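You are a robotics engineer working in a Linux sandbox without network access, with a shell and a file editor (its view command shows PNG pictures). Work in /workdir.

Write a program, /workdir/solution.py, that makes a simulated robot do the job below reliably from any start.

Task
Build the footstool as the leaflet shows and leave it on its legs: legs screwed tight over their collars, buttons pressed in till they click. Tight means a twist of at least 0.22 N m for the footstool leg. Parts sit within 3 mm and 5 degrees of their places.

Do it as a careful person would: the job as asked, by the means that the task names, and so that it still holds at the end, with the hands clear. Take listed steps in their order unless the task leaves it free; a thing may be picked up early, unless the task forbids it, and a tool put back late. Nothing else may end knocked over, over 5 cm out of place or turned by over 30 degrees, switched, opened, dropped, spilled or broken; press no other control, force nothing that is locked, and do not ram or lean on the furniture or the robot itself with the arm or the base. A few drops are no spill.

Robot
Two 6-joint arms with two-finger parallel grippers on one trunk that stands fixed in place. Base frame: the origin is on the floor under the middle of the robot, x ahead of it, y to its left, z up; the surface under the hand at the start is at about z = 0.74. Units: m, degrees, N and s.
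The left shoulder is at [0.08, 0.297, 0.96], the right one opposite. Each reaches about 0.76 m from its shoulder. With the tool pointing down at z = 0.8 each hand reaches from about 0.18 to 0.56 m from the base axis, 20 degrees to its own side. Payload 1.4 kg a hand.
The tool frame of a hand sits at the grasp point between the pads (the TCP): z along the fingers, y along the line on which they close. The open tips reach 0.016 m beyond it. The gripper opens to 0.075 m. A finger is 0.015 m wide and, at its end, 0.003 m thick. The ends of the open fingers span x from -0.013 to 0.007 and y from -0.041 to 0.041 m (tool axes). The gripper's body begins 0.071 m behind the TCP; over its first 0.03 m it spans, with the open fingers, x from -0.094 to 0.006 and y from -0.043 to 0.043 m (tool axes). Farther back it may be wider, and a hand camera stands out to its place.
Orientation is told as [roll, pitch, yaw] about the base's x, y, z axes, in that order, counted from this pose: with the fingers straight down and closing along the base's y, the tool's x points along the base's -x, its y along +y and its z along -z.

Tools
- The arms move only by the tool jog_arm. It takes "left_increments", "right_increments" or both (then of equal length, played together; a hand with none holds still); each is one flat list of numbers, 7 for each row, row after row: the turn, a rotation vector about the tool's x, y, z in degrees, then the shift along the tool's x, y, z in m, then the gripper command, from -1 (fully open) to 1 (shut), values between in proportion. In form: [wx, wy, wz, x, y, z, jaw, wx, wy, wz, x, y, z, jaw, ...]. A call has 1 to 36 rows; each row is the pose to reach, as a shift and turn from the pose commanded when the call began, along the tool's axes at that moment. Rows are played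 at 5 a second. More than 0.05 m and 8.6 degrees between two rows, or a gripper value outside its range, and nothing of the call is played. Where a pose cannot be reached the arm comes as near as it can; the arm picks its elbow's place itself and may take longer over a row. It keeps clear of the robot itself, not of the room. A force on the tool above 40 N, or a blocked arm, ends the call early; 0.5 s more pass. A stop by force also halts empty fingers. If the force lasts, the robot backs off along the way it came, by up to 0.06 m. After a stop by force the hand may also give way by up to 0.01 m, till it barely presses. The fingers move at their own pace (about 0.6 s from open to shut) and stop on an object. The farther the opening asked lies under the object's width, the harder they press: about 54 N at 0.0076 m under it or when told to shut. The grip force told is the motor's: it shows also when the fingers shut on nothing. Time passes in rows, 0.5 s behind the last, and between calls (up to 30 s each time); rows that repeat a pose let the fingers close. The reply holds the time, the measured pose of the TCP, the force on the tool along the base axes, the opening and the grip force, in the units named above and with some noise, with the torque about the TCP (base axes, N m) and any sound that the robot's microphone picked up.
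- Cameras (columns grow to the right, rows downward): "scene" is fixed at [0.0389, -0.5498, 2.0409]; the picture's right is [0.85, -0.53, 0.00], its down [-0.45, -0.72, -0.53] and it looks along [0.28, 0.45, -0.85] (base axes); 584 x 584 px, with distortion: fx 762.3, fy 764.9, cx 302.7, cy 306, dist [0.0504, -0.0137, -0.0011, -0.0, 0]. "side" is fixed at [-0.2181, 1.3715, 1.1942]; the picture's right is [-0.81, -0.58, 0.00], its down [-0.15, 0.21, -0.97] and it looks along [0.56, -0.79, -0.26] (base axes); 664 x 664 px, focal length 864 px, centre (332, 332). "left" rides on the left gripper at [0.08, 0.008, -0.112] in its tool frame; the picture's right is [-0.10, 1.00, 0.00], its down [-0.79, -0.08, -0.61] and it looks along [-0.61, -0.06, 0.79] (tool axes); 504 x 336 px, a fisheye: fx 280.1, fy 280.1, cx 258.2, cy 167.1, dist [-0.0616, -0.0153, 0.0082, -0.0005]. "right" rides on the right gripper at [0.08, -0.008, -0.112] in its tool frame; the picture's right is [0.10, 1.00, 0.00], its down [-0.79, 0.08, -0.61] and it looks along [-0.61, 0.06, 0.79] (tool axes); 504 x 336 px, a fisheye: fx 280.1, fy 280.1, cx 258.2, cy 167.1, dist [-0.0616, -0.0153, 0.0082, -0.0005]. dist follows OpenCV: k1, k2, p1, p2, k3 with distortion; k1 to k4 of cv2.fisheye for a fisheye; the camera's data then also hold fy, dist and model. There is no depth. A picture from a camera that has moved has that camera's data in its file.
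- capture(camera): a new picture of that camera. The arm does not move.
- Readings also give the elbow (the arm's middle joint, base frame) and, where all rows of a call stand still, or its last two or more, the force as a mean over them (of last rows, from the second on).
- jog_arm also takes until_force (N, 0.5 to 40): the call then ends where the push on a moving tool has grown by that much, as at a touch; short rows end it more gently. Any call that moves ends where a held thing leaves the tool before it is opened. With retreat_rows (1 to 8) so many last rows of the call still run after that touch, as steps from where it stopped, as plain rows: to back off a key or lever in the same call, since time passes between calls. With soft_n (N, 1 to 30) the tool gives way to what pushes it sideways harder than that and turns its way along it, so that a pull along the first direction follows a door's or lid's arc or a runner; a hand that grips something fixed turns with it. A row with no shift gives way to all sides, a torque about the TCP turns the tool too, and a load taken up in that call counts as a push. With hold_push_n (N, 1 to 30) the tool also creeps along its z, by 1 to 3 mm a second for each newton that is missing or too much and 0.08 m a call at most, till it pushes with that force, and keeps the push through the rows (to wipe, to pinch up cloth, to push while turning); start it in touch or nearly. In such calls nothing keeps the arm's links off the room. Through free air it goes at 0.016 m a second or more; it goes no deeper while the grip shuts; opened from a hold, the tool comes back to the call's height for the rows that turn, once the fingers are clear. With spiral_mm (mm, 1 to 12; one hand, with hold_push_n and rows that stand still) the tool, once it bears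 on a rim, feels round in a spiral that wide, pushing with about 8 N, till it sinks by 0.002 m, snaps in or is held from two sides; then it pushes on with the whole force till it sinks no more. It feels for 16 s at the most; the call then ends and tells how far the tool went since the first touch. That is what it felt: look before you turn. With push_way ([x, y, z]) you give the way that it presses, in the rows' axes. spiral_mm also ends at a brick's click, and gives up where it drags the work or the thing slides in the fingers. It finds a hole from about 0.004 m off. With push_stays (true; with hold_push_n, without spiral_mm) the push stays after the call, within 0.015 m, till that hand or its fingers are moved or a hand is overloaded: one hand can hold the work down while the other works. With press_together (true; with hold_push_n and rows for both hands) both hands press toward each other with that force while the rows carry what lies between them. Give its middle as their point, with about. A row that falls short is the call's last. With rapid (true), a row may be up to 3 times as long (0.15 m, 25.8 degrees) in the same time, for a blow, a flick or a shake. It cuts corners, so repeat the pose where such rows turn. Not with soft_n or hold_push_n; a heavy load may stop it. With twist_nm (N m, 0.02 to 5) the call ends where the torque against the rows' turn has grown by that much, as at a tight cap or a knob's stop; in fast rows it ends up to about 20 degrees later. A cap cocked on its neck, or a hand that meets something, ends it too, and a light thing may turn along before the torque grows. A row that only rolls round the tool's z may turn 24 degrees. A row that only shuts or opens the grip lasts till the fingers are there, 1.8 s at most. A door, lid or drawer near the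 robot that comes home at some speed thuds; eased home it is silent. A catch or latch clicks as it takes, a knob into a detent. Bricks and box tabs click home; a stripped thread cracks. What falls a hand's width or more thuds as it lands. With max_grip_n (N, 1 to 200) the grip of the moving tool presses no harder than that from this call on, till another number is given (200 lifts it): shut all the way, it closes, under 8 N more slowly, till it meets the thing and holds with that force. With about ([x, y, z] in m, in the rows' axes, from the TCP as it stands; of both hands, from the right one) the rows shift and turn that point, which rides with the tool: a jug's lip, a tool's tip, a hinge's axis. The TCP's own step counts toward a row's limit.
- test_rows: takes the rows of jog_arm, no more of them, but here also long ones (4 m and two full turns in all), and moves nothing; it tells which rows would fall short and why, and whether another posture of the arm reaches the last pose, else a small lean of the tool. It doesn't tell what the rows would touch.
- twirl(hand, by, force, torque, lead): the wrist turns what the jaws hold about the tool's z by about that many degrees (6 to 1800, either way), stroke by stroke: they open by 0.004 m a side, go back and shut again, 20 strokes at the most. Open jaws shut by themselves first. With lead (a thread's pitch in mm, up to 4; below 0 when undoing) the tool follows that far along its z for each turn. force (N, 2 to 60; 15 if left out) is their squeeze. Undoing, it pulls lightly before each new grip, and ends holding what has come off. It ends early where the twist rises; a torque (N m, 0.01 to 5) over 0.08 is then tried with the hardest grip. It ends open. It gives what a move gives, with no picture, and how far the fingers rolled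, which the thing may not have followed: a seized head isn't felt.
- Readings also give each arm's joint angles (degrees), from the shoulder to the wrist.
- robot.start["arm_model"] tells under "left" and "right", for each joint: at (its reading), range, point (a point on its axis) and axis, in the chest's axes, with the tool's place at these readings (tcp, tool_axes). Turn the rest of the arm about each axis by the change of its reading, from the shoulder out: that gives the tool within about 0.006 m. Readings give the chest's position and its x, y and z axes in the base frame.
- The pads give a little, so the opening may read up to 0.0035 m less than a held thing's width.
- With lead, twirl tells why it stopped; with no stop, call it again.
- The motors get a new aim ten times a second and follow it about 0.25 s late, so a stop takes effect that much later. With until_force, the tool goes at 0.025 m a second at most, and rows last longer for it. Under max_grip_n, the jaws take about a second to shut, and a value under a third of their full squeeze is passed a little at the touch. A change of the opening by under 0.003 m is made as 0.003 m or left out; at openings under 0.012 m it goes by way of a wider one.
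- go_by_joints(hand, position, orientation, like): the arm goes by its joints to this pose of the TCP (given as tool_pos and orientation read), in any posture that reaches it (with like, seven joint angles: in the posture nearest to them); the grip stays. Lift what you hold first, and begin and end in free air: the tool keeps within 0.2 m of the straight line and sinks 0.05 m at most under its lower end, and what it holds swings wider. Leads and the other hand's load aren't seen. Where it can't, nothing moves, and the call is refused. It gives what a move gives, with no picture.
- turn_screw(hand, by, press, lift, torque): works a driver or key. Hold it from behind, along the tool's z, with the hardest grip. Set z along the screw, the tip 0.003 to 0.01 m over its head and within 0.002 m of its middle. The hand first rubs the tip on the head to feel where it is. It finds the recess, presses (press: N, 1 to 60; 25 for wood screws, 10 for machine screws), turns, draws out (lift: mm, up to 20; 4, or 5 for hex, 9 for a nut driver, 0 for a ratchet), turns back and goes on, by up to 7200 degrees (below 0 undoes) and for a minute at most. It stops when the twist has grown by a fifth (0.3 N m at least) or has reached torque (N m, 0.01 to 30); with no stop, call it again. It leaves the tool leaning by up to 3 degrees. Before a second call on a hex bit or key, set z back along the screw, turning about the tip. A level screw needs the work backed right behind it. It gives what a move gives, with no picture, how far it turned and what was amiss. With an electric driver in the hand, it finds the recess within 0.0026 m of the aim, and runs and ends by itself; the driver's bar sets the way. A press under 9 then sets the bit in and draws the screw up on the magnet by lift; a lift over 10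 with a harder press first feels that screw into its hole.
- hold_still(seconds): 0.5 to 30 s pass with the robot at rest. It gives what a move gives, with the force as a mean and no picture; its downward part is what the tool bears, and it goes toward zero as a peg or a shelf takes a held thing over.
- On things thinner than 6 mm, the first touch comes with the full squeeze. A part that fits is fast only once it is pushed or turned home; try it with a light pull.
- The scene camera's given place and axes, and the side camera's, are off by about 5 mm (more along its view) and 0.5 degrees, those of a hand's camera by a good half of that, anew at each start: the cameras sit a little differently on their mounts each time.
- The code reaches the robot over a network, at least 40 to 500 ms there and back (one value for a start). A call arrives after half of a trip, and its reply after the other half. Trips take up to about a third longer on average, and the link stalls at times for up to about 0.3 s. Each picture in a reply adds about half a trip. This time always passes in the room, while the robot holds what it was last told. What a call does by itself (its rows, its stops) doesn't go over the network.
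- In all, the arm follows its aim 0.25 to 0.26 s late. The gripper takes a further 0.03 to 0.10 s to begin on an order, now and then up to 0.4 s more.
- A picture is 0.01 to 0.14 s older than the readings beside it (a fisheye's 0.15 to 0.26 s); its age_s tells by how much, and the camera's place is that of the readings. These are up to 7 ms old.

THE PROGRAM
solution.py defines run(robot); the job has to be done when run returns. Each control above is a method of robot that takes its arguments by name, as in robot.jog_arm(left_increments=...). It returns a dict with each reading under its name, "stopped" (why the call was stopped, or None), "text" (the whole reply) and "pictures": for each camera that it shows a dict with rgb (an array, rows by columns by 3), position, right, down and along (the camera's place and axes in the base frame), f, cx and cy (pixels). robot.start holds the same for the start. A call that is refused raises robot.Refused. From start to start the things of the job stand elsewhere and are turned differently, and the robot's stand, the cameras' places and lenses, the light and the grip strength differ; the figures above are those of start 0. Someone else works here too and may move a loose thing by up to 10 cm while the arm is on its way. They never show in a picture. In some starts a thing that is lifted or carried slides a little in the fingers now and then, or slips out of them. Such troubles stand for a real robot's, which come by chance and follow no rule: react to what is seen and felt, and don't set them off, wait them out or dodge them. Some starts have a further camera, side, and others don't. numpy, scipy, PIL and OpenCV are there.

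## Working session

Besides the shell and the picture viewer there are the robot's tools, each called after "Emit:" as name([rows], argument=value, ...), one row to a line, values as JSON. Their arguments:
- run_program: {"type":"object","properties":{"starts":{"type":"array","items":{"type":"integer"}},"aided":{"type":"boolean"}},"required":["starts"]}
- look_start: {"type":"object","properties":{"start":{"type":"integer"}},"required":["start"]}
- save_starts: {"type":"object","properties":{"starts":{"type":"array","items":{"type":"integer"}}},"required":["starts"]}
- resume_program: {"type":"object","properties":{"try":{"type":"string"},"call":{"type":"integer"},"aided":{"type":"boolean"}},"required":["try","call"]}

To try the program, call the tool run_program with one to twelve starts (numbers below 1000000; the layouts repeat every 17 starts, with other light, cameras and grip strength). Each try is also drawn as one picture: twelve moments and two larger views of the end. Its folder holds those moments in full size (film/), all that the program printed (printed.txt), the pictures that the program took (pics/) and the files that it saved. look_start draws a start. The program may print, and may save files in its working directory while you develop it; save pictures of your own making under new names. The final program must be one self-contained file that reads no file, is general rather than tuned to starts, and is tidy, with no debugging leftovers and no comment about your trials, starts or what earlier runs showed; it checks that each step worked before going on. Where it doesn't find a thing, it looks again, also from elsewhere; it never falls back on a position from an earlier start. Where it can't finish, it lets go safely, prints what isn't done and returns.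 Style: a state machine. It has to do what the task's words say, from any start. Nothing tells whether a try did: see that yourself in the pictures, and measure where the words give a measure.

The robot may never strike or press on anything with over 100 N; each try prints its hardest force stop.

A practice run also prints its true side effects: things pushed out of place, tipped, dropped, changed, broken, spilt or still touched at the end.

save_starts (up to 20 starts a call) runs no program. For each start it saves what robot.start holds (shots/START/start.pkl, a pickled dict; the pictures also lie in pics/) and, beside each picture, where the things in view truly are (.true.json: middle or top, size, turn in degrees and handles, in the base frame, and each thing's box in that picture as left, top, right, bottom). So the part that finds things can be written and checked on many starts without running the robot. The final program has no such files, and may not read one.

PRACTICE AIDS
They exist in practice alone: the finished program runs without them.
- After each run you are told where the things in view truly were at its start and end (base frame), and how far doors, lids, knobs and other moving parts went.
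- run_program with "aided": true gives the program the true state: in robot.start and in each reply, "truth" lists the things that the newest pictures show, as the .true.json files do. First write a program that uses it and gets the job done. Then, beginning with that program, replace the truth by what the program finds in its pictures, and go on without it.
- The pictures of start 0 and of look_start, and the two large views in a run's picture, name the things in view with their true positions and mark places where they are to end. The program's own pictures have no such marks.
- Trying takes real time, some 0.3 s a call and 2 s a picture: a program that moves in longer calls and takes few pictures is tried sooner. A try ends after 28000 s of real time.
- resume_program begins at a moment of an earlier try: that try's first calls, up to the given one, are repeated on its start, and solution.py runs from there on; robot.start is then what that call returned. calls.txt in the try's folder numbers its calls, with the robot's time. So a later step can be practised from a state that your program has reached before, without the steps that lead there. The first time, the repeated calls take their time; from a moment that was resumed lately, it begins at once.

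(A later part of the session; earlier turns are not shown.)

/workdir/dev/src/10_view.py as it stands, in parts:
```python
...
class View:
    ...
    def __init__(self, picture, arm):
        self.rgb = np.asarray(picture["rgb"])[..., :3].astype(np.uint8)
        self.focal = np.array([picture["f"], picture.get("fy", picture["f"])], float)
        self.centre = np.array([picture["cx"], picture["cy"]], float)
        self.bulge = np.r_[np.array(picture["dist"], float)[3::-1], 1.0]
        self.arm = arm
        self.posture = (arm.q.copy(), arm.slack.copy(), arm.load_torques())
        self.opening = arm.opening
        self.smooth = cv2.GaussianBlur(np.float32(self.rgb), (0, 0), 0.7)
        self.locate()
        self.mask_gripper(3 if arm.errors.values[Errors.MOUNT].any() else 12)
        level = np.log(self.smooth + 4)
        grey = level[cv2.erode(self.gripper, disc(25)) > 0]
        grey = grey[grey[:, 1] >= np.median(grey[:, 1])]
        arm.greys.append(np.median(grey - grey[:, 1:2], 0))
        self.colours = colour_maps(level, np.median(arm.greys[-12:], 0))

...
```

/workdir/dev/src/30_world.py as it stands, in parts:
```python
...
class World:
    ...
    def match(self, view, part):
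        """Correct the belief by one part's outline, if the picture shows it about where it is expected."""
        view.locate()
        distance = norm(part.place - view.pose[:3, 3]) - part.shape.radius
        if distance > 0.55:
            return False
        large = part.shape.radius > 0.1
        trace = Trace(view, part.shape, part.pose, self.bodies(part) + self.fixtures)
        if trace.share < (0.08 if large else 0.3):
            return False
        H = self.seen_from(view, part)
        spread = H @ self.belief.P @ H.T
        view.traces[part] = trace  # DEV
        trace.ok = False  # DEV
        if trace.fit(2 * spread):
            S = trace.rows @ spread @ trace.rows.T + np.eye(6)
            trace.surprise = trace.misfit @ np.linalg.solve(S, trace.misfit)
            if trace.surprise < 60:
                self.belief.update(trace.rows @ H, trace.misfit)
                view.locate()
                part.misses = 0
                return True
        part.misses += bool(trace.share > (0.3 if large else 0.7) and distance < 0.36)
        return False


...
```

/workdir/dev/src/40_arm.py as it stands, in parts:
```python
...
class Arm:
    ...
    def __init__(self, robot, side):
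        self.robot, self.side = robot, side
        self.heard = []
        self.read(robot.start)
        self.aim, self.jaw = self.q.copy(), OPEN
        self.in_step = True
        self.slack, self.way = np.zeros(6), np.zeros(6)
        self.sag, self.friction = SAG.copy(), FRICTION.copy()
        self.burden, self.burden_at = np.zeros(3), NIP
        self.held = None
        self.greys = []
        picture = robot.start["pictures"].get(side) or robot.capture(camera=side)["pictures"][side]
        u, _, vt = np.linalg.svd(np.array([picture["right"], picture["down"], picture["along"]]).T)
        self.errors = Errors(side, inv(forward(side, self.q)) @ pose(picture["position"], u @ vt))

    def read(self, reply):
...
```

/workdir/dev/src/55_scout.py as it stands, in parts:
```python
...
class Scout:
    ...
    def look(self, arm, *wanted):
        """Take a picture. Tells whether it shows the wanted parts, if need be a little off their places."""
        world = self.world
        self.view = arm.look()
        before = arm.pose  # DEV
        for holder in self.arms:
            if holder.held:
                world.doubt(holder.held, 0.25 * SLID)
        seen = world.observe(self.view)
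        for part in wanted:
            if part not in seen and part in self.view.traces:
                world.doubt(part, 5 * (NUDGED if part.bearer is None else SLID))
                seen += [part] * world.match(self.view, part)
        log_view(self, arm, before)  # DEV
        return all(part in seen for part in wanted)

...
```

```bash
        self.travel(arm, shifted(bearer.pose @ seat, (height + 0.016) * Z) @ inv(part.local))
        self.check_hold(arm, bearer)
        T = shifted(bearer.pose @ seat, height * Z) @ inv(part.local)
        arm.glide(T, 0.006)
        arm.settle(T, point=carry(part.local, part.shape.foot))
        self.check_hold(arm, bearer)
        print("in hand", part.local[:3, 3] / MM, "lean %.1f" % (lean(part.pose) / DEG))  # DEV
        arm.nudge(carry(part.local, part.shape.foot), carry(bearer.pose @ seat, part.shape.foot))

    def lower(self, arm, by):
        arm.glide(shifted(arm.pose, -by * Z), 0.003, free=False)

    def wiggle(self, arm, radius):
        """Rub the held part round in a spiral while it bears on the rim that it has met."""
        angle = np.arange(1, 25) * 45 * DEG
        ways = rz(angle)[:, :, 0] * np.linspace(0.3, 1, 24)[:, None] * radius
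        down = arm.line(arm.pose, shifted(arm.pose, -6 * MM * Z), 1)[0]
        foot = carry(arm.held.local, arm.held.shape.foot)
        arm.follow([*(down + arm.wrist_turn(foot, ways)), down], free=False)

    def insert(self, arm, bearer, seat, rim, caught):
        """Lower the held part past a rim this high over its seat, till it is caught at least."""
        part = arm.held
        seat = inv(bearer.pose) @ self.best_turn(arm, bearer.pose @ seat)

        def height():
            return part.place[2] - (bearer.pose @ seat)[2, 3]

        for radius in (2.5 * MM, 3.5 * MM, 4.5 * MM):
            self.hover(arm, bearer, seat, rim + 4 * MM)
            self.lower(arm, height())
            print("lowered", gap(bearer.pose @ seat, part.pose) / U6, arm.force)  # DEV
            if height() > caught:
                self.wiggle(arm, radius)
                self.lower(arm, height())
                print("wiggled", gap(bearer.pose @ seat, part.pose) / U6, arm.force)  # DEV
            self.world.doubt(self.world.of(FRAME)[0], 0.5 * NUDGED)
            if height() < caught:
                return bearer.pose @ seat
            arm.glide(shifted(arm.pose, 0.015 * Z))
        raise Trouble(f"the {part} does not go in")

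    def release(self, arm, bearer, T, spread):
        """Open the fingers and draw them off; the part stays at this pose, give or take."""
        part, arm.held = arm.held, None
        arm.follow([arm.posture], burden=np.zeros(3), free=False, rest=0)
        self.world.put(part, bearer, T, spread)
        arm.grip(arm.opening + 0.014)
        self.rise(arm, GRASPS[part.shape].lift)
        if not self.look(arm, part):
            self.lose(part)
            raise Trouble(f"the {part} did not stay where it was put")
E
cat > dev/src/65_screw.py <<'E'


# ---------------------------------------------------------------- screwing a leg on

class Screwing:
    """Turns a leg down its bolt in strokes, with a grip so light that it slips at the end, then tightens it."""

    OPENING, LIGHT_GRIP, THREAD, TIGHT = 0.044, 11, 1400 * DEG, 0.34

    def __init__(self, handler, leg):
        self.handler, self.world, self.leg = handler, handler.world, leg
        self.idle = []
        options = []
        yaws = np.arange(-180, 181, 5) * DEG
        for self.arm in handler.arms:
            space = Space(self.world, self.arm, [leg], alone=True)
            for self.pitch in np.array([0, -10, -18, -26, -34, -42, -50, -58]) * DEG:
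                postures = self.arm.reach(self.hand(yaws))
                free = (space.room(postures, self.OPENING) > 0.012) & (self.arm.room(postures) > 7 * DEG)
                free &= np.isfinite(stiff(self.arm, shifted(self.hand(yaws), 0.01 * Z)))
                for run in np.split(np.arange(len(yaws)), np.flatnonzero(~free)):
                    run = yaws[run[free[run]]]
                    if len(run) > 5:
                        merit = min(run[-1] - run[0], 200 * DEG) + 0.5 * self.pitch
                        options.append((merit, self.arm, self.pitch, run[-1], run[0]))
        if not options:
            raise Trouble(f"no hand can turn the {leg}")
        _, self.arm, self.pitch, self.first, self.last = max(options, key=lambda option: option[0])

    def hand(self, yaw):
        R = rz(yaw) @ ry(self.pitch)
        return pose(carry(self.leg.pose, 0.038 * Z) - R @ NIP, R)

    def sweep(self, start, end, **options):
        count = int(abs(end - start) / (15 * DEG)) + 2
        steps = np.minimum(1, np.minimum(np.arange(count) + 1, np.arange(count)[::-1] + 0.7) / 2)
        postures = self.arm.reach(self.hand(start + (end - start) * np.cumsum(steps) / steps.sum()))
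        if self.arm.room(postures).min() < 0:
            raise Trouble(f"the {self.leg} has moved out of reach")
        self.arm.follow(postures, rapid=True, **options)

    def shut(self, squeeze):
        self.arm.grip(0, max_grip_n=squeeze)
        if not 0.022 < self.arm.opening < 0.034:
            raise Trouble(f"the fingers missed the {self.leg}")

    def twist(self):
        arm = self.arm
        return (arm.torque + cross(arm.pose[:3, 3] - self.leg.place, arm.force))[2]

    def watch(self):
        self.world.doubt(self.leg.bearer, NUDGED)
        self.world.doubt(self.leg, np.eye(6)[2] * MM)
        if not self.handler.look(self.arm, self.leg.bearer, self.leg) and not self.handler.look(self.arm, self.leg):
            raise Trouble(f"the {self.leg} is not seen on its bolt")

    def run(self):
        arm, middle, turned = self.arm, (self.first + self.last) / 2, 0.0
        print("screw", arm.side, self.pitch / DEG, self.first / DEG, self.last / DEG)  # DEV
        self.handler.travel(arm, shifted(self.hand(middle), 0.045 * Z), self.OPENING)
        self.watch()
        arm.glide(self.hand(middle))
        yaw = middle
        while not self.leg.fast:
            if turned > 2.2 * self.THREAD:
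                raise Trouble(f"the {self.leg} turns without getting tight")
            self.sweep(yaw, self.first)
            m1 = arm.miss(self.hand(self.first)) / MM  # DEV
            arm.settle(self.hand(self.first), 4 * MM)
            self.shut(self.LIGHT_GRIP)
            self.sweep(self.first, self.last, free=False)
            turned, yaw = turned + self.first - self.last, self.last
            self.idle.append(self.twist())
            print("stroke %.0f twist %.2f" % (turned / DEG, self.twist()), m1, arm.miss(self.hand(self.last)) / MM, arm.force, arm.opening)  # DEV
            arm.grip(self.OPENING)
            if self.idle[-1] > np.median(self.idle[:4]) + 0.09 or turned > 1.25 * self.THREAD:
                self.sweep(yaw, middle + 12 * DEG)
                yaw = self.tighten(middle + 12 * DEG)
        self.handler.rise(arm, 0.045)

    def tighten(self, yaw):
        """Turn on in small steps with the hardest grip, bearing down so that the frame stays."""
        arm, frame = self.arm, self.leg.bearer
        self.watch()
        print("leg height", self.leg.local[2, 3] / MM + 85.5)  # DEV
        arm.glide(self.hand(yaw - 4 * DEG))
        yaw, unloaded, before = yaw - 4 * DEG, self.twist(), frame.pose
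        self.shut(200)
        arm.burden_at = NIP
        twists = []
        while len(twists) < 8 and not self.leg.fast:
            yaw -= 3 * DEG
            arm.glide(self.hand(yaw), 0.004, burden=6 * Z, free=False)
            twists.append(self.twist() - unloaded)
            self.leg.fast = len(twists) > 2 and min(twists[-2:]) > self.TIGHT
        arm.follow([arm.posture], burden=np.zeros(3), free=False, rest=0)
        arm.grip(self.OPENING)
        self.world.doubt(frame, 4 * NUDGED)
        self.watch()
        print("tighten", round(unloaded, 2), np.array(twists), "frame", gap(before, frame.pose) / U6, "leg height", self.leg.local[2, 3] / MM + 85.5)  # DEV
        return yaw
E
cat > dev/src/90_job.py <<'E'


# ---------------------------------------------------------------- the job

SEATS = {COLLAR: pose(BOLTS - 0.004 * Z, rx(np.pi)),
         LEG: pose(BOLTS - 0.073 * Z, rx(np.pi)),
         SLAT: pose(grid(both(NOTCH_X), [0], [NOTCH_FLOOR + 0.0055])),
         PAD: pose([(FRAME_HALF + 0.0235) * Z]),
         BUTTON: pose(PAD.holes + 0.007 * Z)}
SEATED = np.r_[[0.6 * MM] * 3, [0.6 * DEG] * 3]


class Job(Handler):
    """The state machine. Each state does one step, checks it, and names the state that comes next."""

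    PATIENCE = 8

    def run(self, state="survey"):
        setbacks = 0
        while state != "done":
            checkpoint(self, state)  # DEV
            try:
                if setbacks:
                    self.recover()
                if state != "survey":
                    self.take_stock()
                state, setbacks = getattr(self, "state_" + state)(), 0
            except (Trouble, self.arms[0].robot.Refused) as trouble:
                print(f"{state}: {trouble}")
                setbacks += 1
                if setbacks > self.PATIENCE:
                    return

    @property
    def frame(self):
        return self.world.of(FRAME)[0]

    def loose(self, shape):
        """The parts of a shape that are still to be fitted; they are searched for if none is known."""
        if all(part.bearer for part in self.world.of(shape)):
            self.search(shape)
        parts = [part for part in self.world.of(shape) if part.bearer is None]
        if not parts:
            raise Trouble(f"no further {shape.name} is to be seen")
        return parts

    def fitted(self, shape):
        return [part for part in self.world.of(shape) if isinstance(part.bearer, Part)]

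    def open_seat(self, shape, bearer):
        """The farthest seat for this shape that is still empty."""
        empty = [seat for seat in SEATS[shape]
                 if all(norm(part.local[:3, 3] - seat[:3, 3]) > 0.02 for part in self.fitted(shape))]
        return max(empty, default=None,
                   key=lambda seat: min(norm((bearer.pose @ seat)[:3, 3] - root) for root in ROOT.values()))

    def recover(self):
        """Empty the hands and draw them off."""
        for arm in self.arms:
            part = arm.held
            if part and arm.opening < 0.012:
                arm.held, arm.burden = None, np.zeros(3)
                self.lose(part)
            elif part:
                part.mishaps += 1
                self.rise(arm, 0.02)
                for spot in self.free_spots(part, [arm]):
                    try:
                        self.best_turn(arm, spot)
                    except Trouble:
                        continue
                    self.put_down(arm, spot)
                    break
            if Space(self.world, arm).room(arm.posture[None], arm.opening)[0] < 0.015:
                arm.follow([arm.posture], burden=np.zeros(3), free=False, rest=0)
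                arm.grip(max(arm.jaw, arm.opening + 0.01))
                self.rise(arm, 0.05)

    def take_stock(self):
        """Find again whatever has not been where it was expected."""
        for part in [part for part in self.world.parts if part.misses > 1 and part.bearer is None]:
            if part.shape is not FRAME:
                self.lose(part)
        if self.last_known:
            self.search(*KIT)

    def state_survey(self):
        self.survey()
        self.loose(FRAME)
        return "collars"

    def state_collars(self):
        frame = self.frame
        seat = self.open_seat(COLLAR, frame)
        if seat is None:
            return "legs"
        collars = self.loose(COLLAR)
        for button in self.world.of(BUTTON):
            if any(norm((button.place - collar.place)[:2]) < 0.036 for collar in collars):
                if self.put_aside(button, [obstacle(cone(-1, 1, 0.22, 0.22, frame.place))]):
                    return "collars"
        arm = self.fetch(collars, frame.pose @ seat)
        self.release(arm, frame, self.insert(arm, frame, seat, BOLT_LENGTH, 0.012), SEATED)
        return "collars"

    def state_legs(self):
        frame = self.frame
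        for leg in self.fitted(LEG):
            if not leg.fast:
                Screwing(self, leg).run()
                return "legs"
        seat = self.open_seat(LEG, frame)
        if seat is None:
            return "turn_over"
        arm = self.fetch(self.loose(LEG), frame.pose @ seat)
        self.release(arm, frame, shifted(self.insert(arm, frame, seat, 0.012, 0.008), 4.5 * MM * Z), SEATED)
        return "legs"

    def state_turn_over(self):
        return "done"


def run(robot):
    Job(robot).run()
E
python - <<'E'
p='/workdir/dev/src/05_parts.py'; s=open(p).read()
s=s.replace("        self.skin = self.skin_points()","        self.foot = self.corners[:, 2].min() * Z\n        self.skin = self.skin_points()")
open(p,'w').write(s)
p='/workdir/dev/src/00_head.py'; s=open(p).read()
s=s.replace("import os\n","import os\nfrom typing import NamedTuple\n")
open(p,'w').write(s)
E
cat > dev/t_dev.py <<'E'


# ---- DEV helpers
import pickle, time, glob, builtins, traceback
np.set_printoptions(precision=2,suppress=True,linewidth=190)
U6=np.repeat([MM,DEG],3)
LOG=open('log.txt','w')
def print(*a,**k):
    builtins.print(*a,file=LOG,flush=True)
class Rec:
    def __init__(s,r,n=0): s.r=r; s.n=n; s.start=r.start; s.Refused=r.Refused; s.truth=r.start.get('truth'); s.t=r.start.get('time',0)
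    def __getattr__(s,n):
        def f(**k):
            s.n+=1
            x=getattr(s.r,n)(**k); s.truth=x.get('truth',s.truth); s.t=x.get('time',s.t); return x
        return f
def dump(obj,path):
    names={id(v):k for k,v in globals().items() if (isinstance(v,type) and v.__module__==__name__) or isinstance(v,(Shape,np.ndarray))}
    class P(pickle.Pickler):
        def persistent_id(s,o): return 'ROBOT' if isinstance(o,Rec) else names.get(id(o))
    with open(path,'wb') as f: P(f,4).dump(obj)
def load(path,robot=None):
    class U(pickle.Unpickler):
        def persistent_load(s,k): return robot if k=='ROBOT' else globals()[k]
    return U(open(path,'rb')).load()
class Halt(Exception): pass
CFG=dict(until=None,limit=1e9)
def checkpoint(job,state):
    r=job.arms[0].robot; r.hold_still(seconds=.5); v=job.__dict__.pop('view',None)
    dump((job,state),'state_%d_%.1f.pkl'%(r.n,r.t)); job.view=v
    print('=== %s call %d t %.0f cpu %.0f'%(state,r.n,r.t,time.process_time()))
    CFG['last']=(state,r.n,r.t)
    if state==CFG['until'] or time.time()-CFG['t0']>CFG['limit']: raise Halt
def log_view(job,a,before):
    v=job.view; n=a.robot.n
    print(' see',n,a.side[0],gap(before,a.pose)[:3]/MM,' '.join('%s%s:%.2f/%.0f'%('' if t.ok else '!',p.shape.name.split()[-1][:3],t.match,getattr(t,'surprise',-1)) for p,t in v.traces.items() if not t.ok or t.surprise>25 or p is a.held))
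    z=2; im=cv2.resize(np.clip(v.rgb*min(2.2,200/np.percentile(v.rgb,97)),0,255).astype(np.uint8),None,fx=z,fy=z,interpolation=cv2.INTER_CUBIC)
    for p,t in v.traces.items():
        if len(t.points):
            for u in v.project(carry(p.pose,t.points)): cv2.circle(im,tuple(np.round(((u+.5)*z-.5)*16).astype(int)),10,(0,255,0) if t.ok else (255,0,0),-1,cv2.LINE_AA,4)
    cv2.imwrite('o%03d.jpg'%n,im[...,::-1],[cv2.IMWRITE_JPEG_QUALITY,90])
def begin(robot):
    CFG['t0']=time.time(); exec(open('/workdir/dev/cfg.py').read(),CFG)
    if not robot.start.get('time'): return Job(Rec(robot)),'survey'
    F=[f for r in CFG['runs'] for f in glob.glob('/workdir/runs/%s*/state_*.pkl'%r)]
    F=[f for f in F if abs(float(f[:-4].split('_')[-1])-robot.start['time'])<3]
    def off(f): return abs(float(f[:-4].split('_')[-1])-robot.start['time'])*.001+sum(norm(np.subtract(a.reply[a.side+'_tool_pos'],robot.start[a.side+'_tool_pos'])) for a in load(f)[0].arms)
    f=min(F,key=off); builtins.print('resumed',f,'%.4f'%off(f))
    return load(f,Rec(robot,int(f.split('_')[-2])))
def run(robot):
    job,state=begin(robot)
    try: globals().get('experiment',lambda j,s:j.run(s))(job,state)
    except Halt: pass
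    except Exception: print(traceback.format_exc()); builtins.print(traceback.format_exc()[-600:])
    builtins.print('ended',CFG.get('last'),'t',job.arms[0].robot.t,'real %.0f cpu %.0f'%(time.time()-CFG['t0'],time.process_time()))
E
echo "runs=[]; until='turn_over'; limit=500" > dev/cfg.py
dev/build.sh t_dev.py && cat dev/m.py; df -h /workdir | tail -1; du -sh runs; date
```

```text
import sys,cv2,numpy as np
# m.py dir cols scale n1 n2 ... (overlay numbers or file names)
d=sys.argv[1]; cols=int(sys.argv[2]); z=float(sys.argv[3])
ims=[cv2.imread(f'/workdir/runs/{d}/'+('o%03d.png'%int(n) if n.isdigit() else n)) for n in sys.argv[4:]]
h,w=ims[0].shape[:2]
ims=[cv2.resize(i,(int(w*z),int(h*z)),interpolation=cv2.INTER_AREA if z<1 else cv2.INTER_CUBIC) for i in ims]
while len(ims)%cols: ims.append(ims[0]*0)
cv2.imwrite('/workdir/view/a.png',np.vstack([np.hstack(ims[i:i+cols]) for i in range(0,len(ims),cols)]))
/dev/vda        252G  2.3G   79G   3% /
544M	runs
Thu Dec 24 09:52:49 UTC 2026
```

```bash
cd /workdir && python - <<'E'
p='dev/src/30_world.py'; s=open(p).read()
s=s.replace("        part.misses += bool(","        view.missed.append(part)\n        part.misses += bool(").replace("                part.misses = 0\n","                part.misses = 0\n                trace.ok = True  # DEV\n")
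open(p,'w').write(s)
p='dev/src/10_view.py'; s=open(p).read()
s=s.replace("        self.arm = arm\n","        self.arm, self.missed = arm, []\n")
open(p,'w').write(s)
p='dev/src/55_scout.py'; s=open(p).read()
s=s.replace("if part not in seen and part in self.view.traces:","if part in self.view.missed:")
open(p,'w').write(s)
p='dev/src/40_arm.py'; s=open(p).read()
s=s.replace("        self.in_step = True\n","        self.in_step = False\n")
open(p,'w').write(s)
E
sed -i "s/o%03d.png/o%03d.jpg/" dev/m.py; dev/build.sh t_dev.py
```

```text
(no output)
```

Emit:
run_program(starts=[9,14,3])

```text
start 9: the program ran to its end; ended at 412 s after 198 calls; force stops 0; side effects: none; picture: runs/015_start9/film.png
truly, at the start (base frame, m): footstool frame middle [0.404, 0.225, 0.762], turned -92.0 degrees; leg collar middle [0.566, 0.254, 0.744], turned 13.0 degrees; leg collar middle [0.657, -0.154, 0.744], turned -11.0 degrees; leg collar middle [0.519, -0.106, 0.744], turned -168.0 degrees; leg collar middle [0.481, -0.272, 0.744], turned -164.0 degrees; footstool slat middle [0.256, 0.32, 0.746], turned 1.0 degrees; footstool slat middle [0.259, 0.105, 0.746], turned 0.0 degrees; footstool pad middle [0.432, 0.586, 0.767], turned 29.0 degrees; footstool leg middle [0.571, 0.041, 0.805], turned 135.0 degrees; footstool leg middle [0.36, -0.307, 0.805], turned 72.0 degrees; footstool leg middle [0.409, -0.005, 0.805], turned -177.0 degrees; footstool leg middle [0.467, -0.176, 0.805], turned -9.0 degrees; footstool button middle [0.538, -0.019, 0.751], turned -105.0 degrees; footstool button middle [0.592, -0.16, 0.751], turned 142.0 degrees; footstool button middle [0.295, -0.267, 0.751], turned -93.0 degrees; footstool button middle [0.405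, 0.047, 0.751], turned 78.0 degrees
truly, at the end (base frame, m): footstool frame middle [0.404, 0.225, 0.762], turned -92.0 degrees; leg collar middle [0.477, 0.105, 0.769], turned -2.0 degrees; leg collar middle [0.33, 0.346, 0.769], turned 163.0 degrees; leg collar middle [0.486, 0.34, 0.769], turned -110.0 degrees; leg collar middle [0.321, 0.11, 0.769], turned -103.0 degrees; footstool slat middle [0.256, 0.32, 0.746], turned 1.0 degrees; footstool slat middle [0.259, 0.105, 0.746], turned 0.0 degrees; footstool pad middle [0.432, 0.586, 0.767], turned 29.0 degrees; footstool leg middle [0.571, 0.041, 0.805], turned 135.0 degrees; footstool leg middle [0.36, -0.307, 0.805], turned 72.0 degrees; footstool leg middle [0.409, -0.005, 0.805], turned -177.0 degrees; footstool leg middle [0.467, -0.176, 0.805], turned -9.0 degrees; footstool button middle [0.538, -0.019, 0.751], turned -105.0 degrees; footstool button middle [0.592, -0.16, 0.751], turned 142.0 degrees; footstool button middle [0.295, -0.267, 0.751], turned -93.0 degrees; footstool button middle [0.405, 0.047, 0.751], turned 78.0 degrees
ended ('collars', 198, 412.1) t 412.1 real 584 cpu 22

start 14: the program ran to its end; ended at 357 s after 208 calls; force stops 0; side effects: stool collar is still touched; picture: runs/015_start14/film.png
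truly, at the start (base frame, m): footstool frame middle [0.537, 0.109, 0.762], turned -102.0 degrees; leg collar middle [0.262, 0.096, 0.744], turned -103.0 degrees; leg collar middle [0.306, -0.353, 0.744], turned 0.0 degrees; leg collar middle [0.641, -0.429, 0.744], turned -149.0 degrees; leg collar middle [0.268, -0.218, 0.744], turned -140.0 degrees; footstool slat middle [0.349, 0.16, 0.746], turned 172.0 degrees; footstool slat middle [0.264, -0.083, 0.746], turned -4.0 degrees; footstool pad middle [0.598, 0.501, 0.767], turned -2.0 degrees; footstool leg middle [0.603, -0.126, 0.805], turned -136.0 degrees; footstool leg middle [0.598, -0.295, 0.805], turned -105.0 degrees; footstool leg middle [0.539, -0.156, 0.805], turned 91.0 degrees; footstool leg middle [0.76, -0.32, 0.805], turned -50.0 degrees; footstool button middle [0.48, -0.135, 0.751], turned 140.0 degrees; footstool button middle [0.337, 0.023, 0.751], turned -162.0 degrees; footstool button middle [0.467, -0.416, 0.751], turned -15.0 degrees; footstool button middle [0.379, -0.053, 0.751], turned 10.0 degrees
truly, at the end (base frame, m): footstool frame middle [0.537, 0.109, 0.762], turned -102.0 degrees; leg collar middle [0.589, -0.024, 0.769], turned -175.0 degrees; leg collar middle [0.437, 0.011, 0.769], turned 93.0 degrees; leg collar middle [0.335, -0.373, 0.779], turned -118.0 degrees; leg collar middle [0.638, 0.207, 0.769], turned -76.0 degrees; footstool slat middle [0.349, 0.16, 0.746], turned 172.0 degrees; footstool slat middle [0.264, -0.083, 0.746], turned -4.0 degrees; footstool pad middle [0.598, 0.501, 0.767], turned -2.0 degrees; footstool leg middle [0.603, -0.126, 0.805], turned -136.0 degrees; footstool leg middle [0.598, -0.295, 0.805], turned -105.0 degrees; footstool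 leg middle [0.539, -0.156, 0.805], turned 91.0 degrees; footstool leg middle [0.76, -0.32, 0.805], turned -50.0 degrees; footstool button middle [0.48, -0.135, 0.751], turned 140.0 degrees; footstool button middle [0.337, 0.023, 0.751], turned -162.0 degrees; footstool button middle [0.467, -0.416, 0.751], turned -15.0 degrees; footstool button middle [0.379, -0.053, 0.751], turned 10.0 degrees
ended ('collars', 208, 356.5) t 356.5 real 546 cpu 18

start 3: the program ran to its end; ended at 392 s after 199 calls; force stops 0; side effects: none; picture: runs/015_start3/film.png
truly, at the start (base frame, m): footstool frame middle [0.413, 0.092, 0.762], turned -102.0 degrees; leg collar middle [0.434, -0.151, 0.744], turned 96.0 degrees; leg collar middle [0.624, -0.458, 0.744], turned 63.0 degrees; leg collar middle [0.429, -0.343, 0.744], turned 77.0 degrees; leg collar middle [0.24, -0.422, 0.744], turned 128.0 degrees; footstool slat middle [0.23, 0.155, 0.746], turned -4.0 degrees; footstool slat middle [0.221, -0.099, 0.746], turned 7.0 degrees; footstool pad middle [0.382, 0.45, 0.767], turned -121.0 degrees; footstool leg middle [0.594, 0.069, 0.805], turned -76.0 degrees; footstool leg middle [0.521, -0.163, 0.805], turned 76.0 degrees; footstool leg middle [0.515, -0.474, 0.805], turned 15.0 degrees; footstool leg middle [0.691, -0.228, 0.805], turned -131.0 degrees; footstool button middle [0.382, -0.447, 0.751], turned 166.0 degrees; footstool button middle [0.586, -0.333, 0.751], turned -124.0 degrees; footstool button middle [0.41, -0.247, 0.751], turned -148.0 degrees; footstool button middle [0.321, -0.115, 0.751], turned -9.0 degrees
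truly, at the end (base frame, m): footstool frame middle [0.413, 0.092, 0.762], turned -102.0 degrees; leg collar middle [0.464, -0.04, 0.769], turned 100.0 degrees; leg collar middle [0.362, 0.223, 0.769], turned 139.0 degrees; leg collar middle [0.529, 0.21, 0.769], turned 64.0 degrees; leg collar middle [0.312, -0.008, 0.769], turned -153.0 degrees; footstool slat middle [0.23, 0.155, 0.746], turned -4.0 degrees; footstool slat middle [0.221, -0.099, 0.746], turned 7.0 degrees; footstool pad middle [0.382, 0.45, 0.767], turned -121.0 degrees; footstool leg middle [0.594, 0.069, 0.805], turned -76.0 degrees; footstool leg middle [0.363, -0.118, 0.756], turned 120.0 degrees; footstool leg middle [0.515, -0.474, 0.805], turned 15.0 degrees; footstool leg middle [0.691, -0.228, 0.805], turned -131.0 degrees; footstool button middle [0.382, -0.447, 0.751], turned 166.0 degrees; footstool button middle [0.586, -0.333, 0.751], turned -124.0 degrees; footstool button middle [0.417, -0.159, 0.751], turned 148.0 degrees; footstool button middle [0.302, -0.117, 0.748], turned 24.0 degrees
ended ('legs', 199, 392.2) t 392.2 real 605 cpu 23
```

```bash
cd /workdir; grep -v "^  find" runs/015_start9/log.txt | cut -c1-170 | head -120
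```

```text
=== survey call 1 t 1 cpu 0
=== collars call 39 t 98 cpu 9
fetch collar at [0.565, 0.255, 0.744] left cost 0.2 pitch 20 False
 see 41 l [-0.37 -0.54 -0.42] 
  nudge [ -0.23  -2.69 -12.4 ]
  nudge [ -1.1   -0.47 -12.08]
grasp miss [-0.45 -0.57  0.38]
grip 0.0399 26.2
 see 47 l [0.   1.21 0.03] col:1.00/1
 see 49 l [-0.09 -0.66 -1.17] col:1.00/0
 see 52 l [ 0.5   0.4  -0.37] col:0.92/0
in hand [ -1.96   0.4  -13.74] lean 0.3
  nudge [ -0.22  -0.98 -23.79]
  nudge [  0.81  -0.18 -22.41]
  nudge [  0.8   -0.54 -22.1 ]
  nudge [ -0.92   0.59 -22.28]
  nudge [ -0.04  -0.17 -22.02]
lowered [-0.02 -0.39  0.36 -0.39 -0.27  0.1 ] [0.7 0.3 1.8]
 see 61 l [ 0.37 -0.22  0.62] 
=== collars call 62 t 138 cpu 10
fetch collar at [0.52, -0.105, 0.744] left cost 0.7 pitch 40 False
 see 64 l [-0.26 -0.82 -0.34] !but:0.53/-1
  nudge [  2.48   1.76 -11.58]
  nudge [  0.22   0.41 -12.44]
grasp miss [-0.84 -2.27  0.51]
grip 0.0409 26.2
 see 71 l [ 0.07 -0.17 -0.33] !but:0.53/-1 col:0.69/19
 see 73 l [-0.55  1.45  0.47] col:0.66/1
 see 76 l [-0.3   0.47 -0.15] col:0.69/0
in hand [ -9.8    0.41 -17.49] lean 0.2
  nudge [ -0.71  -0.05 -23.62]
  nudge [  0.4   -0.06 -23.13]
  nudge [  0.35  -0.05 -23.11]
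lowered [-0.71 -0.03 -0.37  0.15  0.24  0.01] [-0.8  0.8  0.9]
 see 83 l [0.09 0.03 0.08] 
=== collars call 84 t 178 cpu 12
lost sight of the button at [0.537, -0.016, 0.758]
 see 86 l [-1.51 -1.52 -0.05] 
 see 88 l [0.22 0.16 0.15] 
fetch collar at [0.484, -0.273, 0.744] right cost 0.2 pitch 20 False
 see 91 r [ 3.13  0.61 -0.48] 
  nudge [ -0.91   1.11 -13.56]
grasp miss [ 0.08  1.19 -0.38]
grip 0.0397 26.2
 see 96 r [-0.09 -0.06 -1.22] col:0.56/4
 see 98 r [-0.32 -0.95 -0.32] col:0.63/10
 see 100 r [ 0.86 -0.25  0.59] col:0.84/25
in hand [ -6.94  -0.13 -16.5 ] lean 2.0
  nudge [  0.96   1.93 -24.64]
  nudge [  0.37   1.38 -24.95]
  nudge [ -0.95  -1.11 -24.82]
  nudge [  0.05  -0.54 -24.92]
  nudge [ -0.4    0.57 -24.76]
lowered [-1.3  -3.64 18.77  0.76 -1.49  0.48] [ 0.4  1.2 10.9]
wiggled [-2.08 -2.9  -0.06  0.82 -1.19  0.4 ] [0.  0.1 3. ]
 see 112 r [-0.48  0.31  0.31] 
=== collars call 113 t 241 cpu 15
fetch collar at [0.658, -0.153, 0.744] right cost 2.5 pitch 35 [ 0.23 -0.06  0.74]
 see 115 r [-0.26 -0.01  0.38] 
  nudge [ -3.88   1.2  -18.23]
  nudge [ -3.78  -0.48 -18.38]
  nudge [ -1.26  -0.38 -17.15]
grasp miss [ 1.37  1.11 -1.1 ]
grip 0.0397 26.9
 see 123 r [ 0.15 -0.3  -0.11] col:1.00/2
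 see 125 r [-2.18 -1.85 -0.46] !but:0.48/-1 col:0.92/2
STOP ['time: 270.5', "right hand out of reach, approached as far as the arm can: row 4 (row 4: the arm would meet the robot's body; short by 0.004 m and 1.0 degrees)", "r
collars: the right arm was stopped: out of reach
=== collars call 128 t 272 cpu 17
 see 132 r [0.96 0.23 0.74] !rac:0.88/-1 !but:0.53/-1 !but:0.42/-1 col:1.00/1
put down [-2.17 -1.11  1.45] lean 0.4
 see 138 r [-0.2   0.57 -0.21] !rac:0.93/-1
lost sight of the button rack at [0.32, -0.106, 0.749]
 see 140 r [-0.63 -0.7  -1.  ] 
 see 142 r [ 0.48 -0.02 -0.13] 
fetch collar at [0.5, -0.314, 0.744] right cost 3.1 pitch 0 [ 0.23 -0.07  0.74]
 see 144 r [0.33 0.26 0.38] 
  nudge [ -3.84   0.27 -16.83]
  nudge [ -0.33   0.61 -16.65]
grasp miss [-1.36  1.65 -1.58]
grip 0.0409 26.0
 see 151 r [0.04 0.38 0.16] col:0.83/7
 see 153 r [ 0.39 -0.95 -0.02] col:0.86/2
put down [1.01 1.73 2.98] lean 0.2
 see 160 r [0.73 0.93 0.37] 
fetch collar at [0.232, -0.074, 0.744] left cost 0.8 pitch 10 False
STOP ['time: 345.2', "left hand out of reach, approached as far as the arm can: row 32 (row 32: the arm would meet the robot's body; short by 0.021 m and 4.0 degrees)", "
collars: the left arm was stopped: out of reach
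=== collars call 163 t 347 cpu 21
fetch collar at [0.232, -0.074, 0.744] left cost 1.3 pitch 0 False
STOP ['time: 349.5', "left hand out of reach, approached as far as the arm can: row 3 (row 3: the arm would meet the robot's body; short by 0.003 m and 4.0 degrees)", "le
collars: the left arm was stopped: out of reach
=== collars call 166 t 351 cpu 21
fetch collar at [0.232, -0.074, 0.744] left cost 2.2 pitch 0 False
 see 169 l [-0.66  0.81 -0.07] 
  nudge [  0.14  -3.01 -11.05]
  nudge [  0.63  -2.37 -10.81]
  nudge [  0.22   0.53 -10.47]
grasp miss [ 0.19  0.4  -0.18]
grip 0.0409 25.6
 see 176 l [ 0.18 -0.35  0.09] col:1.00/1
 see 178 l [-0.89  0.07  0.73] col:1.00/1
 see 180 l [-0.03 -0.1   0.1 ] col:1.00/0
in hand [  1.47   0.11 -13.34] lean 0.3
  nudge [  0.79   0.33 -23.93]
  nudge [  1.35   0.12 -23.47]
  nudge [ -0.12   0.09 -22.71]
lowered [-1.39 -0.39 18.11 -0.21 -0.08  0.08] [-1.2  0.5 15.8]
wiggled [-1.75  0.2  18.02 -0.13 -0.03  0.16] [-0.6 -0.6 16.9]
 see 188 l [0.82 0.38 0.15] col:1.00/0
 see 190 l [-0.89 -0.13 -0.25] col:1.00/0
in hand [  1.48   0.15 -13.3 ] lean 0.1
  nudge [  0.96  -0.   -22.58]
  nudge [ -0.11   0.49 -22.18]
  nudge [ -0.08   0.29 -22.01]
lowered [ 0.35 -0.01  1.45  0.09  0.09  0.01] [-0.3 -0.1  2. ]
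 see 197 l [0.7  0.19 0.23] 
=== collars call 198 t 412 cpu 22
```

```bash
cd /workdir && for k in 3 14; do echo "#### $k"; tail -n +22 runs/015_start$k/log.txt | grep -v "nudge\|^grip\|^in hand" | grep -v "^ see[^!]*$" | cut -c1-250; done
```

```text
#### 3
  find button tilt 0 [ 432.71 -347.41  758.01] match 0.70
=== collars call 39 t 96 cpu 10
aside button at [0.433, -0.347, 0.758] right cost 0.1 [ 0.32 -0.42  0.76]
grasp miss [-0.08  0.24 -0.22]
put down [-1.69 -0.4  -0.04] lean 0.1
 see 55 r [ 0.81 -0.82  0.1 ] !but:0.33/-1
lost sight of the button at [0.318, -0.42, 0.758]
collars: the button at [0.318, -0.42, 0.758] did not stay where it was put
=== collars call 56 t 124 cpu 11
  find button tilt 43 [ 309.35 -425.32  753.5 ] match 0.88
fetch collar at [0.433, -0.151, 0.744] right cost 0.2 pitch 20 False
grasp miss [ 0.59 -1.68 -0.28]
lowered [-0.3  -0.04  0.53 -0.01  0.28 -0.13] [0.2 0.7 1.1]
=== collars call 78 t 166 cpu 13
fetch collar at [0.43, -0.345, 0.744] right cost 1.2 pitch 52 False
 see 80 r [-1.25  1.73 -0.28] !but:0.53/-1 !but:0.55/-1 !but:0.23/-1
grasp miss [ 0.17 -0.36  0.05]
 see 86 r [-0.31  1.03 -0.03] !but:0.55/-1 !but:0.50/-1 !but:0.33/-1 col:0.81/22
lowered [ 3.7   5.75 12.68  1.68 -0.57  0.5 ] [1.  0.  2.4]
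wiggled [10.42 13.41 12.63  3.65 -2.51  0.4 ] [-2.8 -2.1  3.6]
lowered [ 5.16  6.52 13.15  1.27 -1.19  0.19] [-2.2 -3.4  3.7]
wiggled [13.27 16.82  7.48  3.78 -3.48  0.32] [-2.2 -1.8  1.4]
=== collars call 115 t 242 cpu 17
lost sight of the button at [0.587, -0.333, 0.758]
lost sight of the button at [0.499, -0.319, 0.758]
lost sight of the button at [0.411, -0.248, 0.758]
  find button tilt 0 [ 498.38 -319.08  758.  ] match 0.88
  find button tilt 0 [ 586.86 -333.86  758.01] match 0.93
  find button tilt 178 [ 418.81 -158.26  744.05] match 0.86
fetch collar at [0.24, -0.426, 0.744] right cost 0.3 pitch 0 False
 see 121 r [-0.29 -0.15 -0.24] !but:0.40/-1
grasp miss [-4.53  3.39 -2.22]
lowered [ 0.8  -0.41 -0.41 -0.12 -0.69 -0.01] [0.7 0.5 1.2]
=== collars call 143 t 291 cpu 19
fetch collar at [0.627, -0.459, 0.744] right cost 0.6 pitch 40 False
 see 145 r [-0.41  0.26 -1.53] !but:0.54/-1
grasp miss [ 0.18  0.46 -0.18]
 see 153 r [0.18 0.41 1.57] !col:0.22/-1 col:0.74/2
 see 156 r [ 0.45 -0.79 -0.9 ] !col:0.36/-1 col:0.80/1
lowered [ 1.31  1.1   1.62  0.73 -0.16 -0.07] [-0.2  0.4  1. ]
 see 166 r [ 0.28 -0.21 -0.18] !col:0.28/-1
=== collars call 167 t 335 cpu 22
=== legs call 168 t 336 cpu 22
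fetch leg at [0.522, -0.163, 0.805] right cost 0.3 pitch 28 False
 see 170 r [0.1  0.68 0.2 ] !col:0.30/-1
grasp miss [ 0.09  0.14 -0.6 ]
 see 175 r [-0.36 -0.1  -0.28] !col:0.30/-1 leg:0.87/5
 see 177 r [ 0.37 -0.06 -0.1 ] !col:0.50/-1 leg:0.83/2
lowered [ 7.56  5.4  13.59  1.27 -1.59  0.14] [-0.1 -0.7  6.1]
wiggled [15.02 11.06 12.68  2.48 -3.54  0.29] [-0.7 -0.8  5.9]
 see 186 r [-0.32 -0.31 -0.43] !col:0.55/-1 leg:0.66/5
 see 188 r [0.31 0.1  0.03] !col:0.47/-1 leg:0.56/3
lowered [-2.21 -0.7   3.88 -0.51  0.05 -0.02] [ 0.4 -0.3  7.1]
 see 198 r [ 0.08 -0.3  -0.12] !leg:0.32/-1 !col:0.38/-1
lost sight of the leg at [0.464, -0.04, 0.843]
legs: the leg at [0.464, -0.04, 0.843] did not stay where it was put
=== legs call 199 t 392 cpu 23
#### 14
  find collar tilt 0 [261.03  97.53 743.97] match 0.96
=== collars call 39 t 82 cpu 10
fetch collar at [0.261, 0.098, 0.744] right cost 0.5 pitch 35 False
grasp miss [0.43 0.41 0.05]
lowered [ 8.02  4.15 18.71  1.04 -2.21 -0.1 ] [ 0.7 -0.1  5.8]
wiggled [15.16  8.71 19.16  2.16 -4.37  0.01] [-1.  -0.8  5.6]
lowered [ 6.69  3.13 18.9   0.18 -1.22 -0.07] [-0.8 -1.3  3.6]
wiggled [19.12  9.35 20.38  1.85 -4.48 -0.09] [-0.6 -0.1  4.2]
lowered [ 0.67 -0.38  2.87  0.09 -0.46 -0.12] [0.  1.4 1.7]
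=== collars call 95 t 172 cpu 11
fetch collar at [0.267, -0.219, 0.744] left cost 0.5 pitch 35 False
 see 98 l [-0.28 -0.84  0.56] !col:0.53/-1
grasp miss [-1.05  0.65 -0.01]
 see 105 l [0.48 1.02 0.75] !pad:0.52/-1 col:0.68/1
lowered [ 7.64 -1.79 12.59  0.34 -1.58 -0.29] [-0.8  0.9  4.3]
wiggled [20.08 -4.3  13.74 -0.18 -4.79 -0.33] [-1.2  1.2  4.4]
 see 118 l [0.18 0.07 0.33] !pad:0.52/-1 col:0.74/0
lowered [ 1.03  0.36 11.22  0.48 -0.47 -0.15] [-1.7  0.8  4.5]
=== collars call 133 t 238 cpu 13
fetch collar at [0.306, -0.355, 0.744] right cost 0.5 pitch 20 False
grasp miss [ 0.26  0.33 -0.01]
lowered [ 1.71  2.68 18.33  0.4   0.06  0.14] [ 0.4  0.  11.9]
wiggled [ 1.43  3.64 18.43  0.46 -0.05  0.24] [-0.9 -1.5 11.5]
lowered [ 1.17  0.47  2.21  0.01  0.08 -0.07] [ 0.1 -0.1  1.2]
=== collars call 168 t 296 cpu 15
fetch collar at [0.64, -0.429, 0.744] right cost 1.5 pitch 52 False
grasp miss [ 0.99  0.23 -0.12]
collars: the fingers missed the collar at [0.642, -0.429, 0.744]
=== collars call 175 t 309 cpu 16
fetch collar at [0.642, -0.429, 0.744] right cost 2.3 pitch 52 False
grasp miss [ 0.05 -0.01 -0.09]
collars: as it sits in the hand, the collar at [0.651, -0.425, 0.775] cannot be brought to [0.49 0.24 0.77]
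=== collars call 187 t 325 cpu 16
 see 190 r [-0.01  0.22 -0.29] !but:0.40/-1 !but:0.55/-1 !but:0.47/-1 !but:0.55/-1 col:0.69/1
put down [-1.35  0.08 -0.79] lean 0.1
 see 196 r [ 0.04  0.33 -0.14] !but:0.51/-1 !but:0.45/-1
lost sight of the button at [0.465, -0.416, 0.758]
lost sight of the button at [0.409, -0.433, 0.758]
  find button tilt 0 [ 410.29 -433.93  758.02] match 0.91
  find button tilt 0 [ 466.35 -417.56  758.01] match 0.93
fetch collar at [0.335, -0.375, 0.744] right cost 3.2 pitch 52 False
 see 202 r [ 1.12 -0.78  0.25] !but:0.45/-1
grasp miss [-0.05  0.23 -0.13]
 see 207 r [-0.01  0.07 -0.1 ] !but:0.35/-1 !but:0.53/-1 col:0.78/23
collars: as it sits in the hand, the collar at [0.333, -0.376, 0.773] cannot be brought to [0.49 0.24 0.77]
=== collars call 208 t 356 cpu 18
```

```bash
cd /workdir && grep STOP runs/015_start9/log.txt | cut -c150-600; grep -n "see\|lowered\|wiggled" runs/015_start3/log.txt | tail -42 | cut -c1-30 | tr '\n' ';'; python dev/m.py 015_start3 3 0.5 91 104 114 177 188 198
```

```text
and 1.0 degrees)", "right joints allow a turn about the tool's z of: [210.0, 0.0]"] [ 45.19  20.64  48.88 -84.61  34.3   76.28] [ 44.95  22.29  49.32 -85.83  35.1   75.6 ] [-0.2  0.7  2. ]
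 and 4.0 degrees)", "left joints allow a turn about the tool's z of: [50.0, -190.0]"] [-63.47  38.19   3.79 -42.11 -11.27 -67.01] [-66.85  41.69   0.88 -47.36 -12.05 -70.07] [-1.8  3.6  0.7]
nd 4.0 degrees)", "left joints allow a turn about the tool's z of: [0.0, -180.0]"] [-64.73  42.41  -2.49 -40.1   -8.19 -52.91] [-67.46  50.64 -13.97 -35.86  -1.32 -23.68] [-1.4  4.9 -0.1]
38: see 60 r [ 0.46 -0.3  -0.4;41: see 62 r [0.97 1.08 0.63] ;45: see 67 r [-0.25  0.08 -0.1;46: see 69 r [-0.28  0.16 -0.0;47: see 72 r [-0.06 -0.11  0.1;50:lowered [-0.3  -0.04  0.53 ;51: see 77 r [0.24 0.09 0.19] ;54: see 80 r [-1.25  1.73 -0.2;59: see 86 r [-0.31  1.03 -0.0;60: see 88 r [ 2.63 -0.19  2.3;61: see 92 r [ 0.69 -0.91 -0.1;67:lowered [ 3.7   5.75 12.68 ;68:wiggled [10.42 13.41 12.63 ;69: see 101 r [-0.05  0.01 -0.;70: see 104 r [-0.01 -0.03  0.;76:lowered [ 5.16  6.52 13.15 ;77:wiggled [13.27 16.82  7.48 ;78: see 114 r [ 0.28 -0.14  0.;83: see 117 r [-0.24  0.43 -0.;84: see 119 r [-0.95 -0.12 -1.;89: see 121 r [-0.29 -0.15 -0.;94: see 128 r [ 0.73 -0.42  0.;95: see 130 r [-0.58  0.73  0.;96: see 132 r [ 0.28 -0.7   0.;103:lowered [ 0.8  -0.41 -0.41;104: see 142 r [0.02 0.4  0.11;107: see 145 r [-0.41  0.26 -1;112: see 151 r [-0.2   0.44 -0;113: see 153 r [0.18 0.41 1.57;114: see 156 r [ 0.45 -0.79 -0;121:lowered [ 1.31  1.1   1.62;122: see 166 r [ 0.28 -0.21 -0;126: see 170 r [0.1  0.68 0.2 ;130: see 175 r [-0.36 -0.1  -0;131: see 177 r [ 0.37 -0.06 -0;132: see 180 r [ 0.14 -0.2   0;135:lowered [ 7.56  5.4  13.59;136:wiggled [15.02 11.06 12.68;137: see 186 r [-0.32 -0.31 -0;138: see 188 r [0.31 0.1  0.03;145:lowered [-2.21 -0.7   3.88;146: see 198 r [ 0.08 -0.3  -0;[ WARN:0@0.008] global loadsave.cpp:275 findDecoder imread_('/workdir/runs/015_start3/o091.jpg'): can't open/read file: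 check file path/integrity
Traceback (most recent call last):
  File "/workdir/dev/m.py", line 5, in <module>
    h,w=ims[0].shape[:2]
        ^^^^^^^^^^^^
AttributeError: 'NoneType' object has no attribute 'shape'
```

View /workdir/runs/015_start3/film.png

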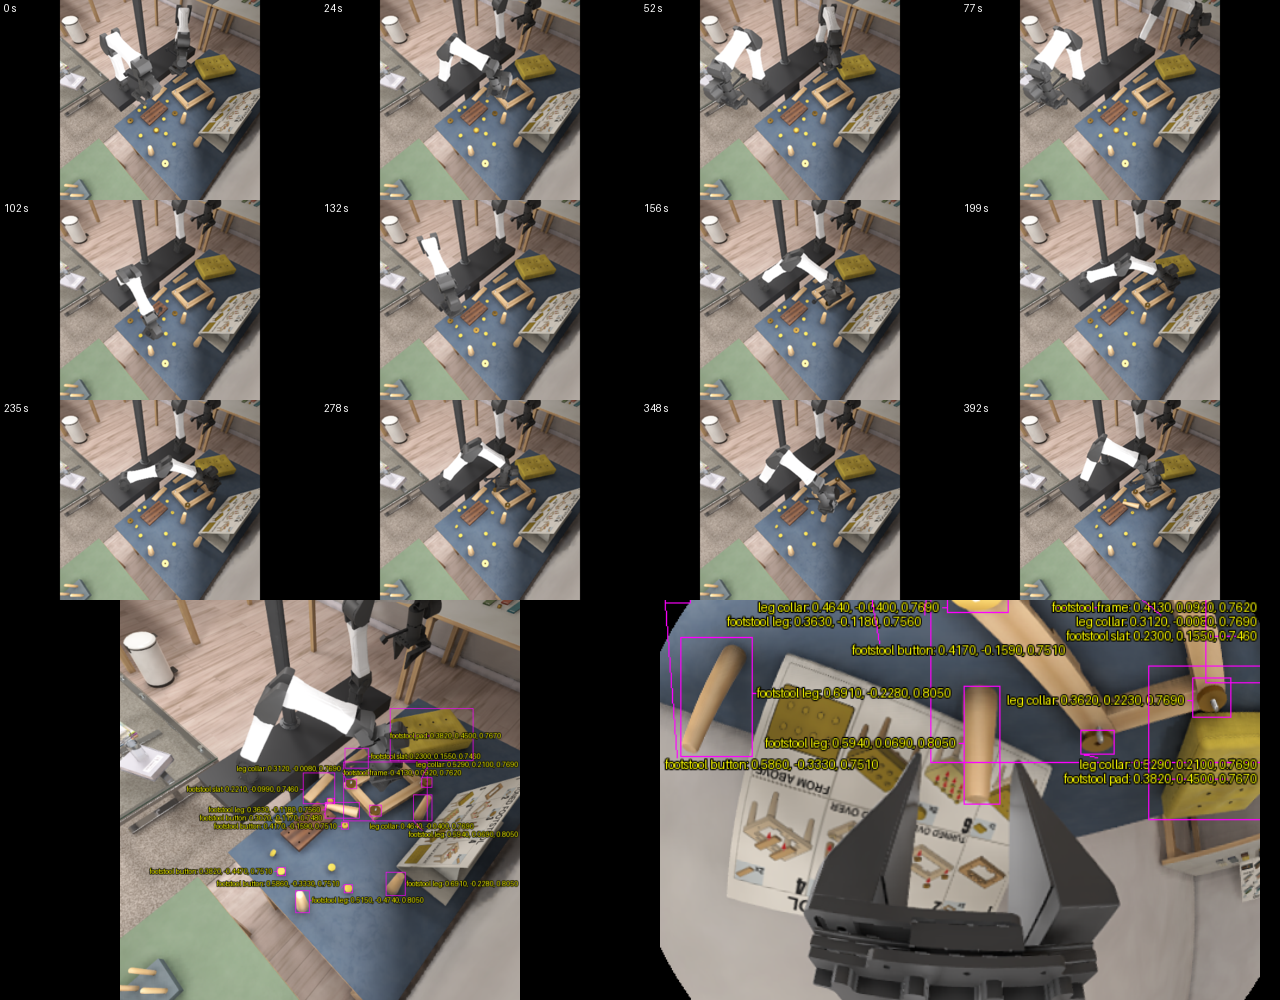

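```bash
cd /workdir && python dev/m.py 015_start3 2 0.7 92 114 132 188 198 180; ls runs/015_start3/pics | head -5; head -50 runs/015_start3/calls.txt | tail -8 | cut -c1-200
```

```text
000_left.json
000_left.png
000_right.json
000_right.png
000_scene.json
43 103.3 s jog_arm
44 104.8 s jog_arm
45 106.7 s jog_arm
46 108.6 s jog_arm
47 109.0 s capture
48 111.6 s jog_arm
49 112.0 s capture
50 114.1 s jog_arm
```

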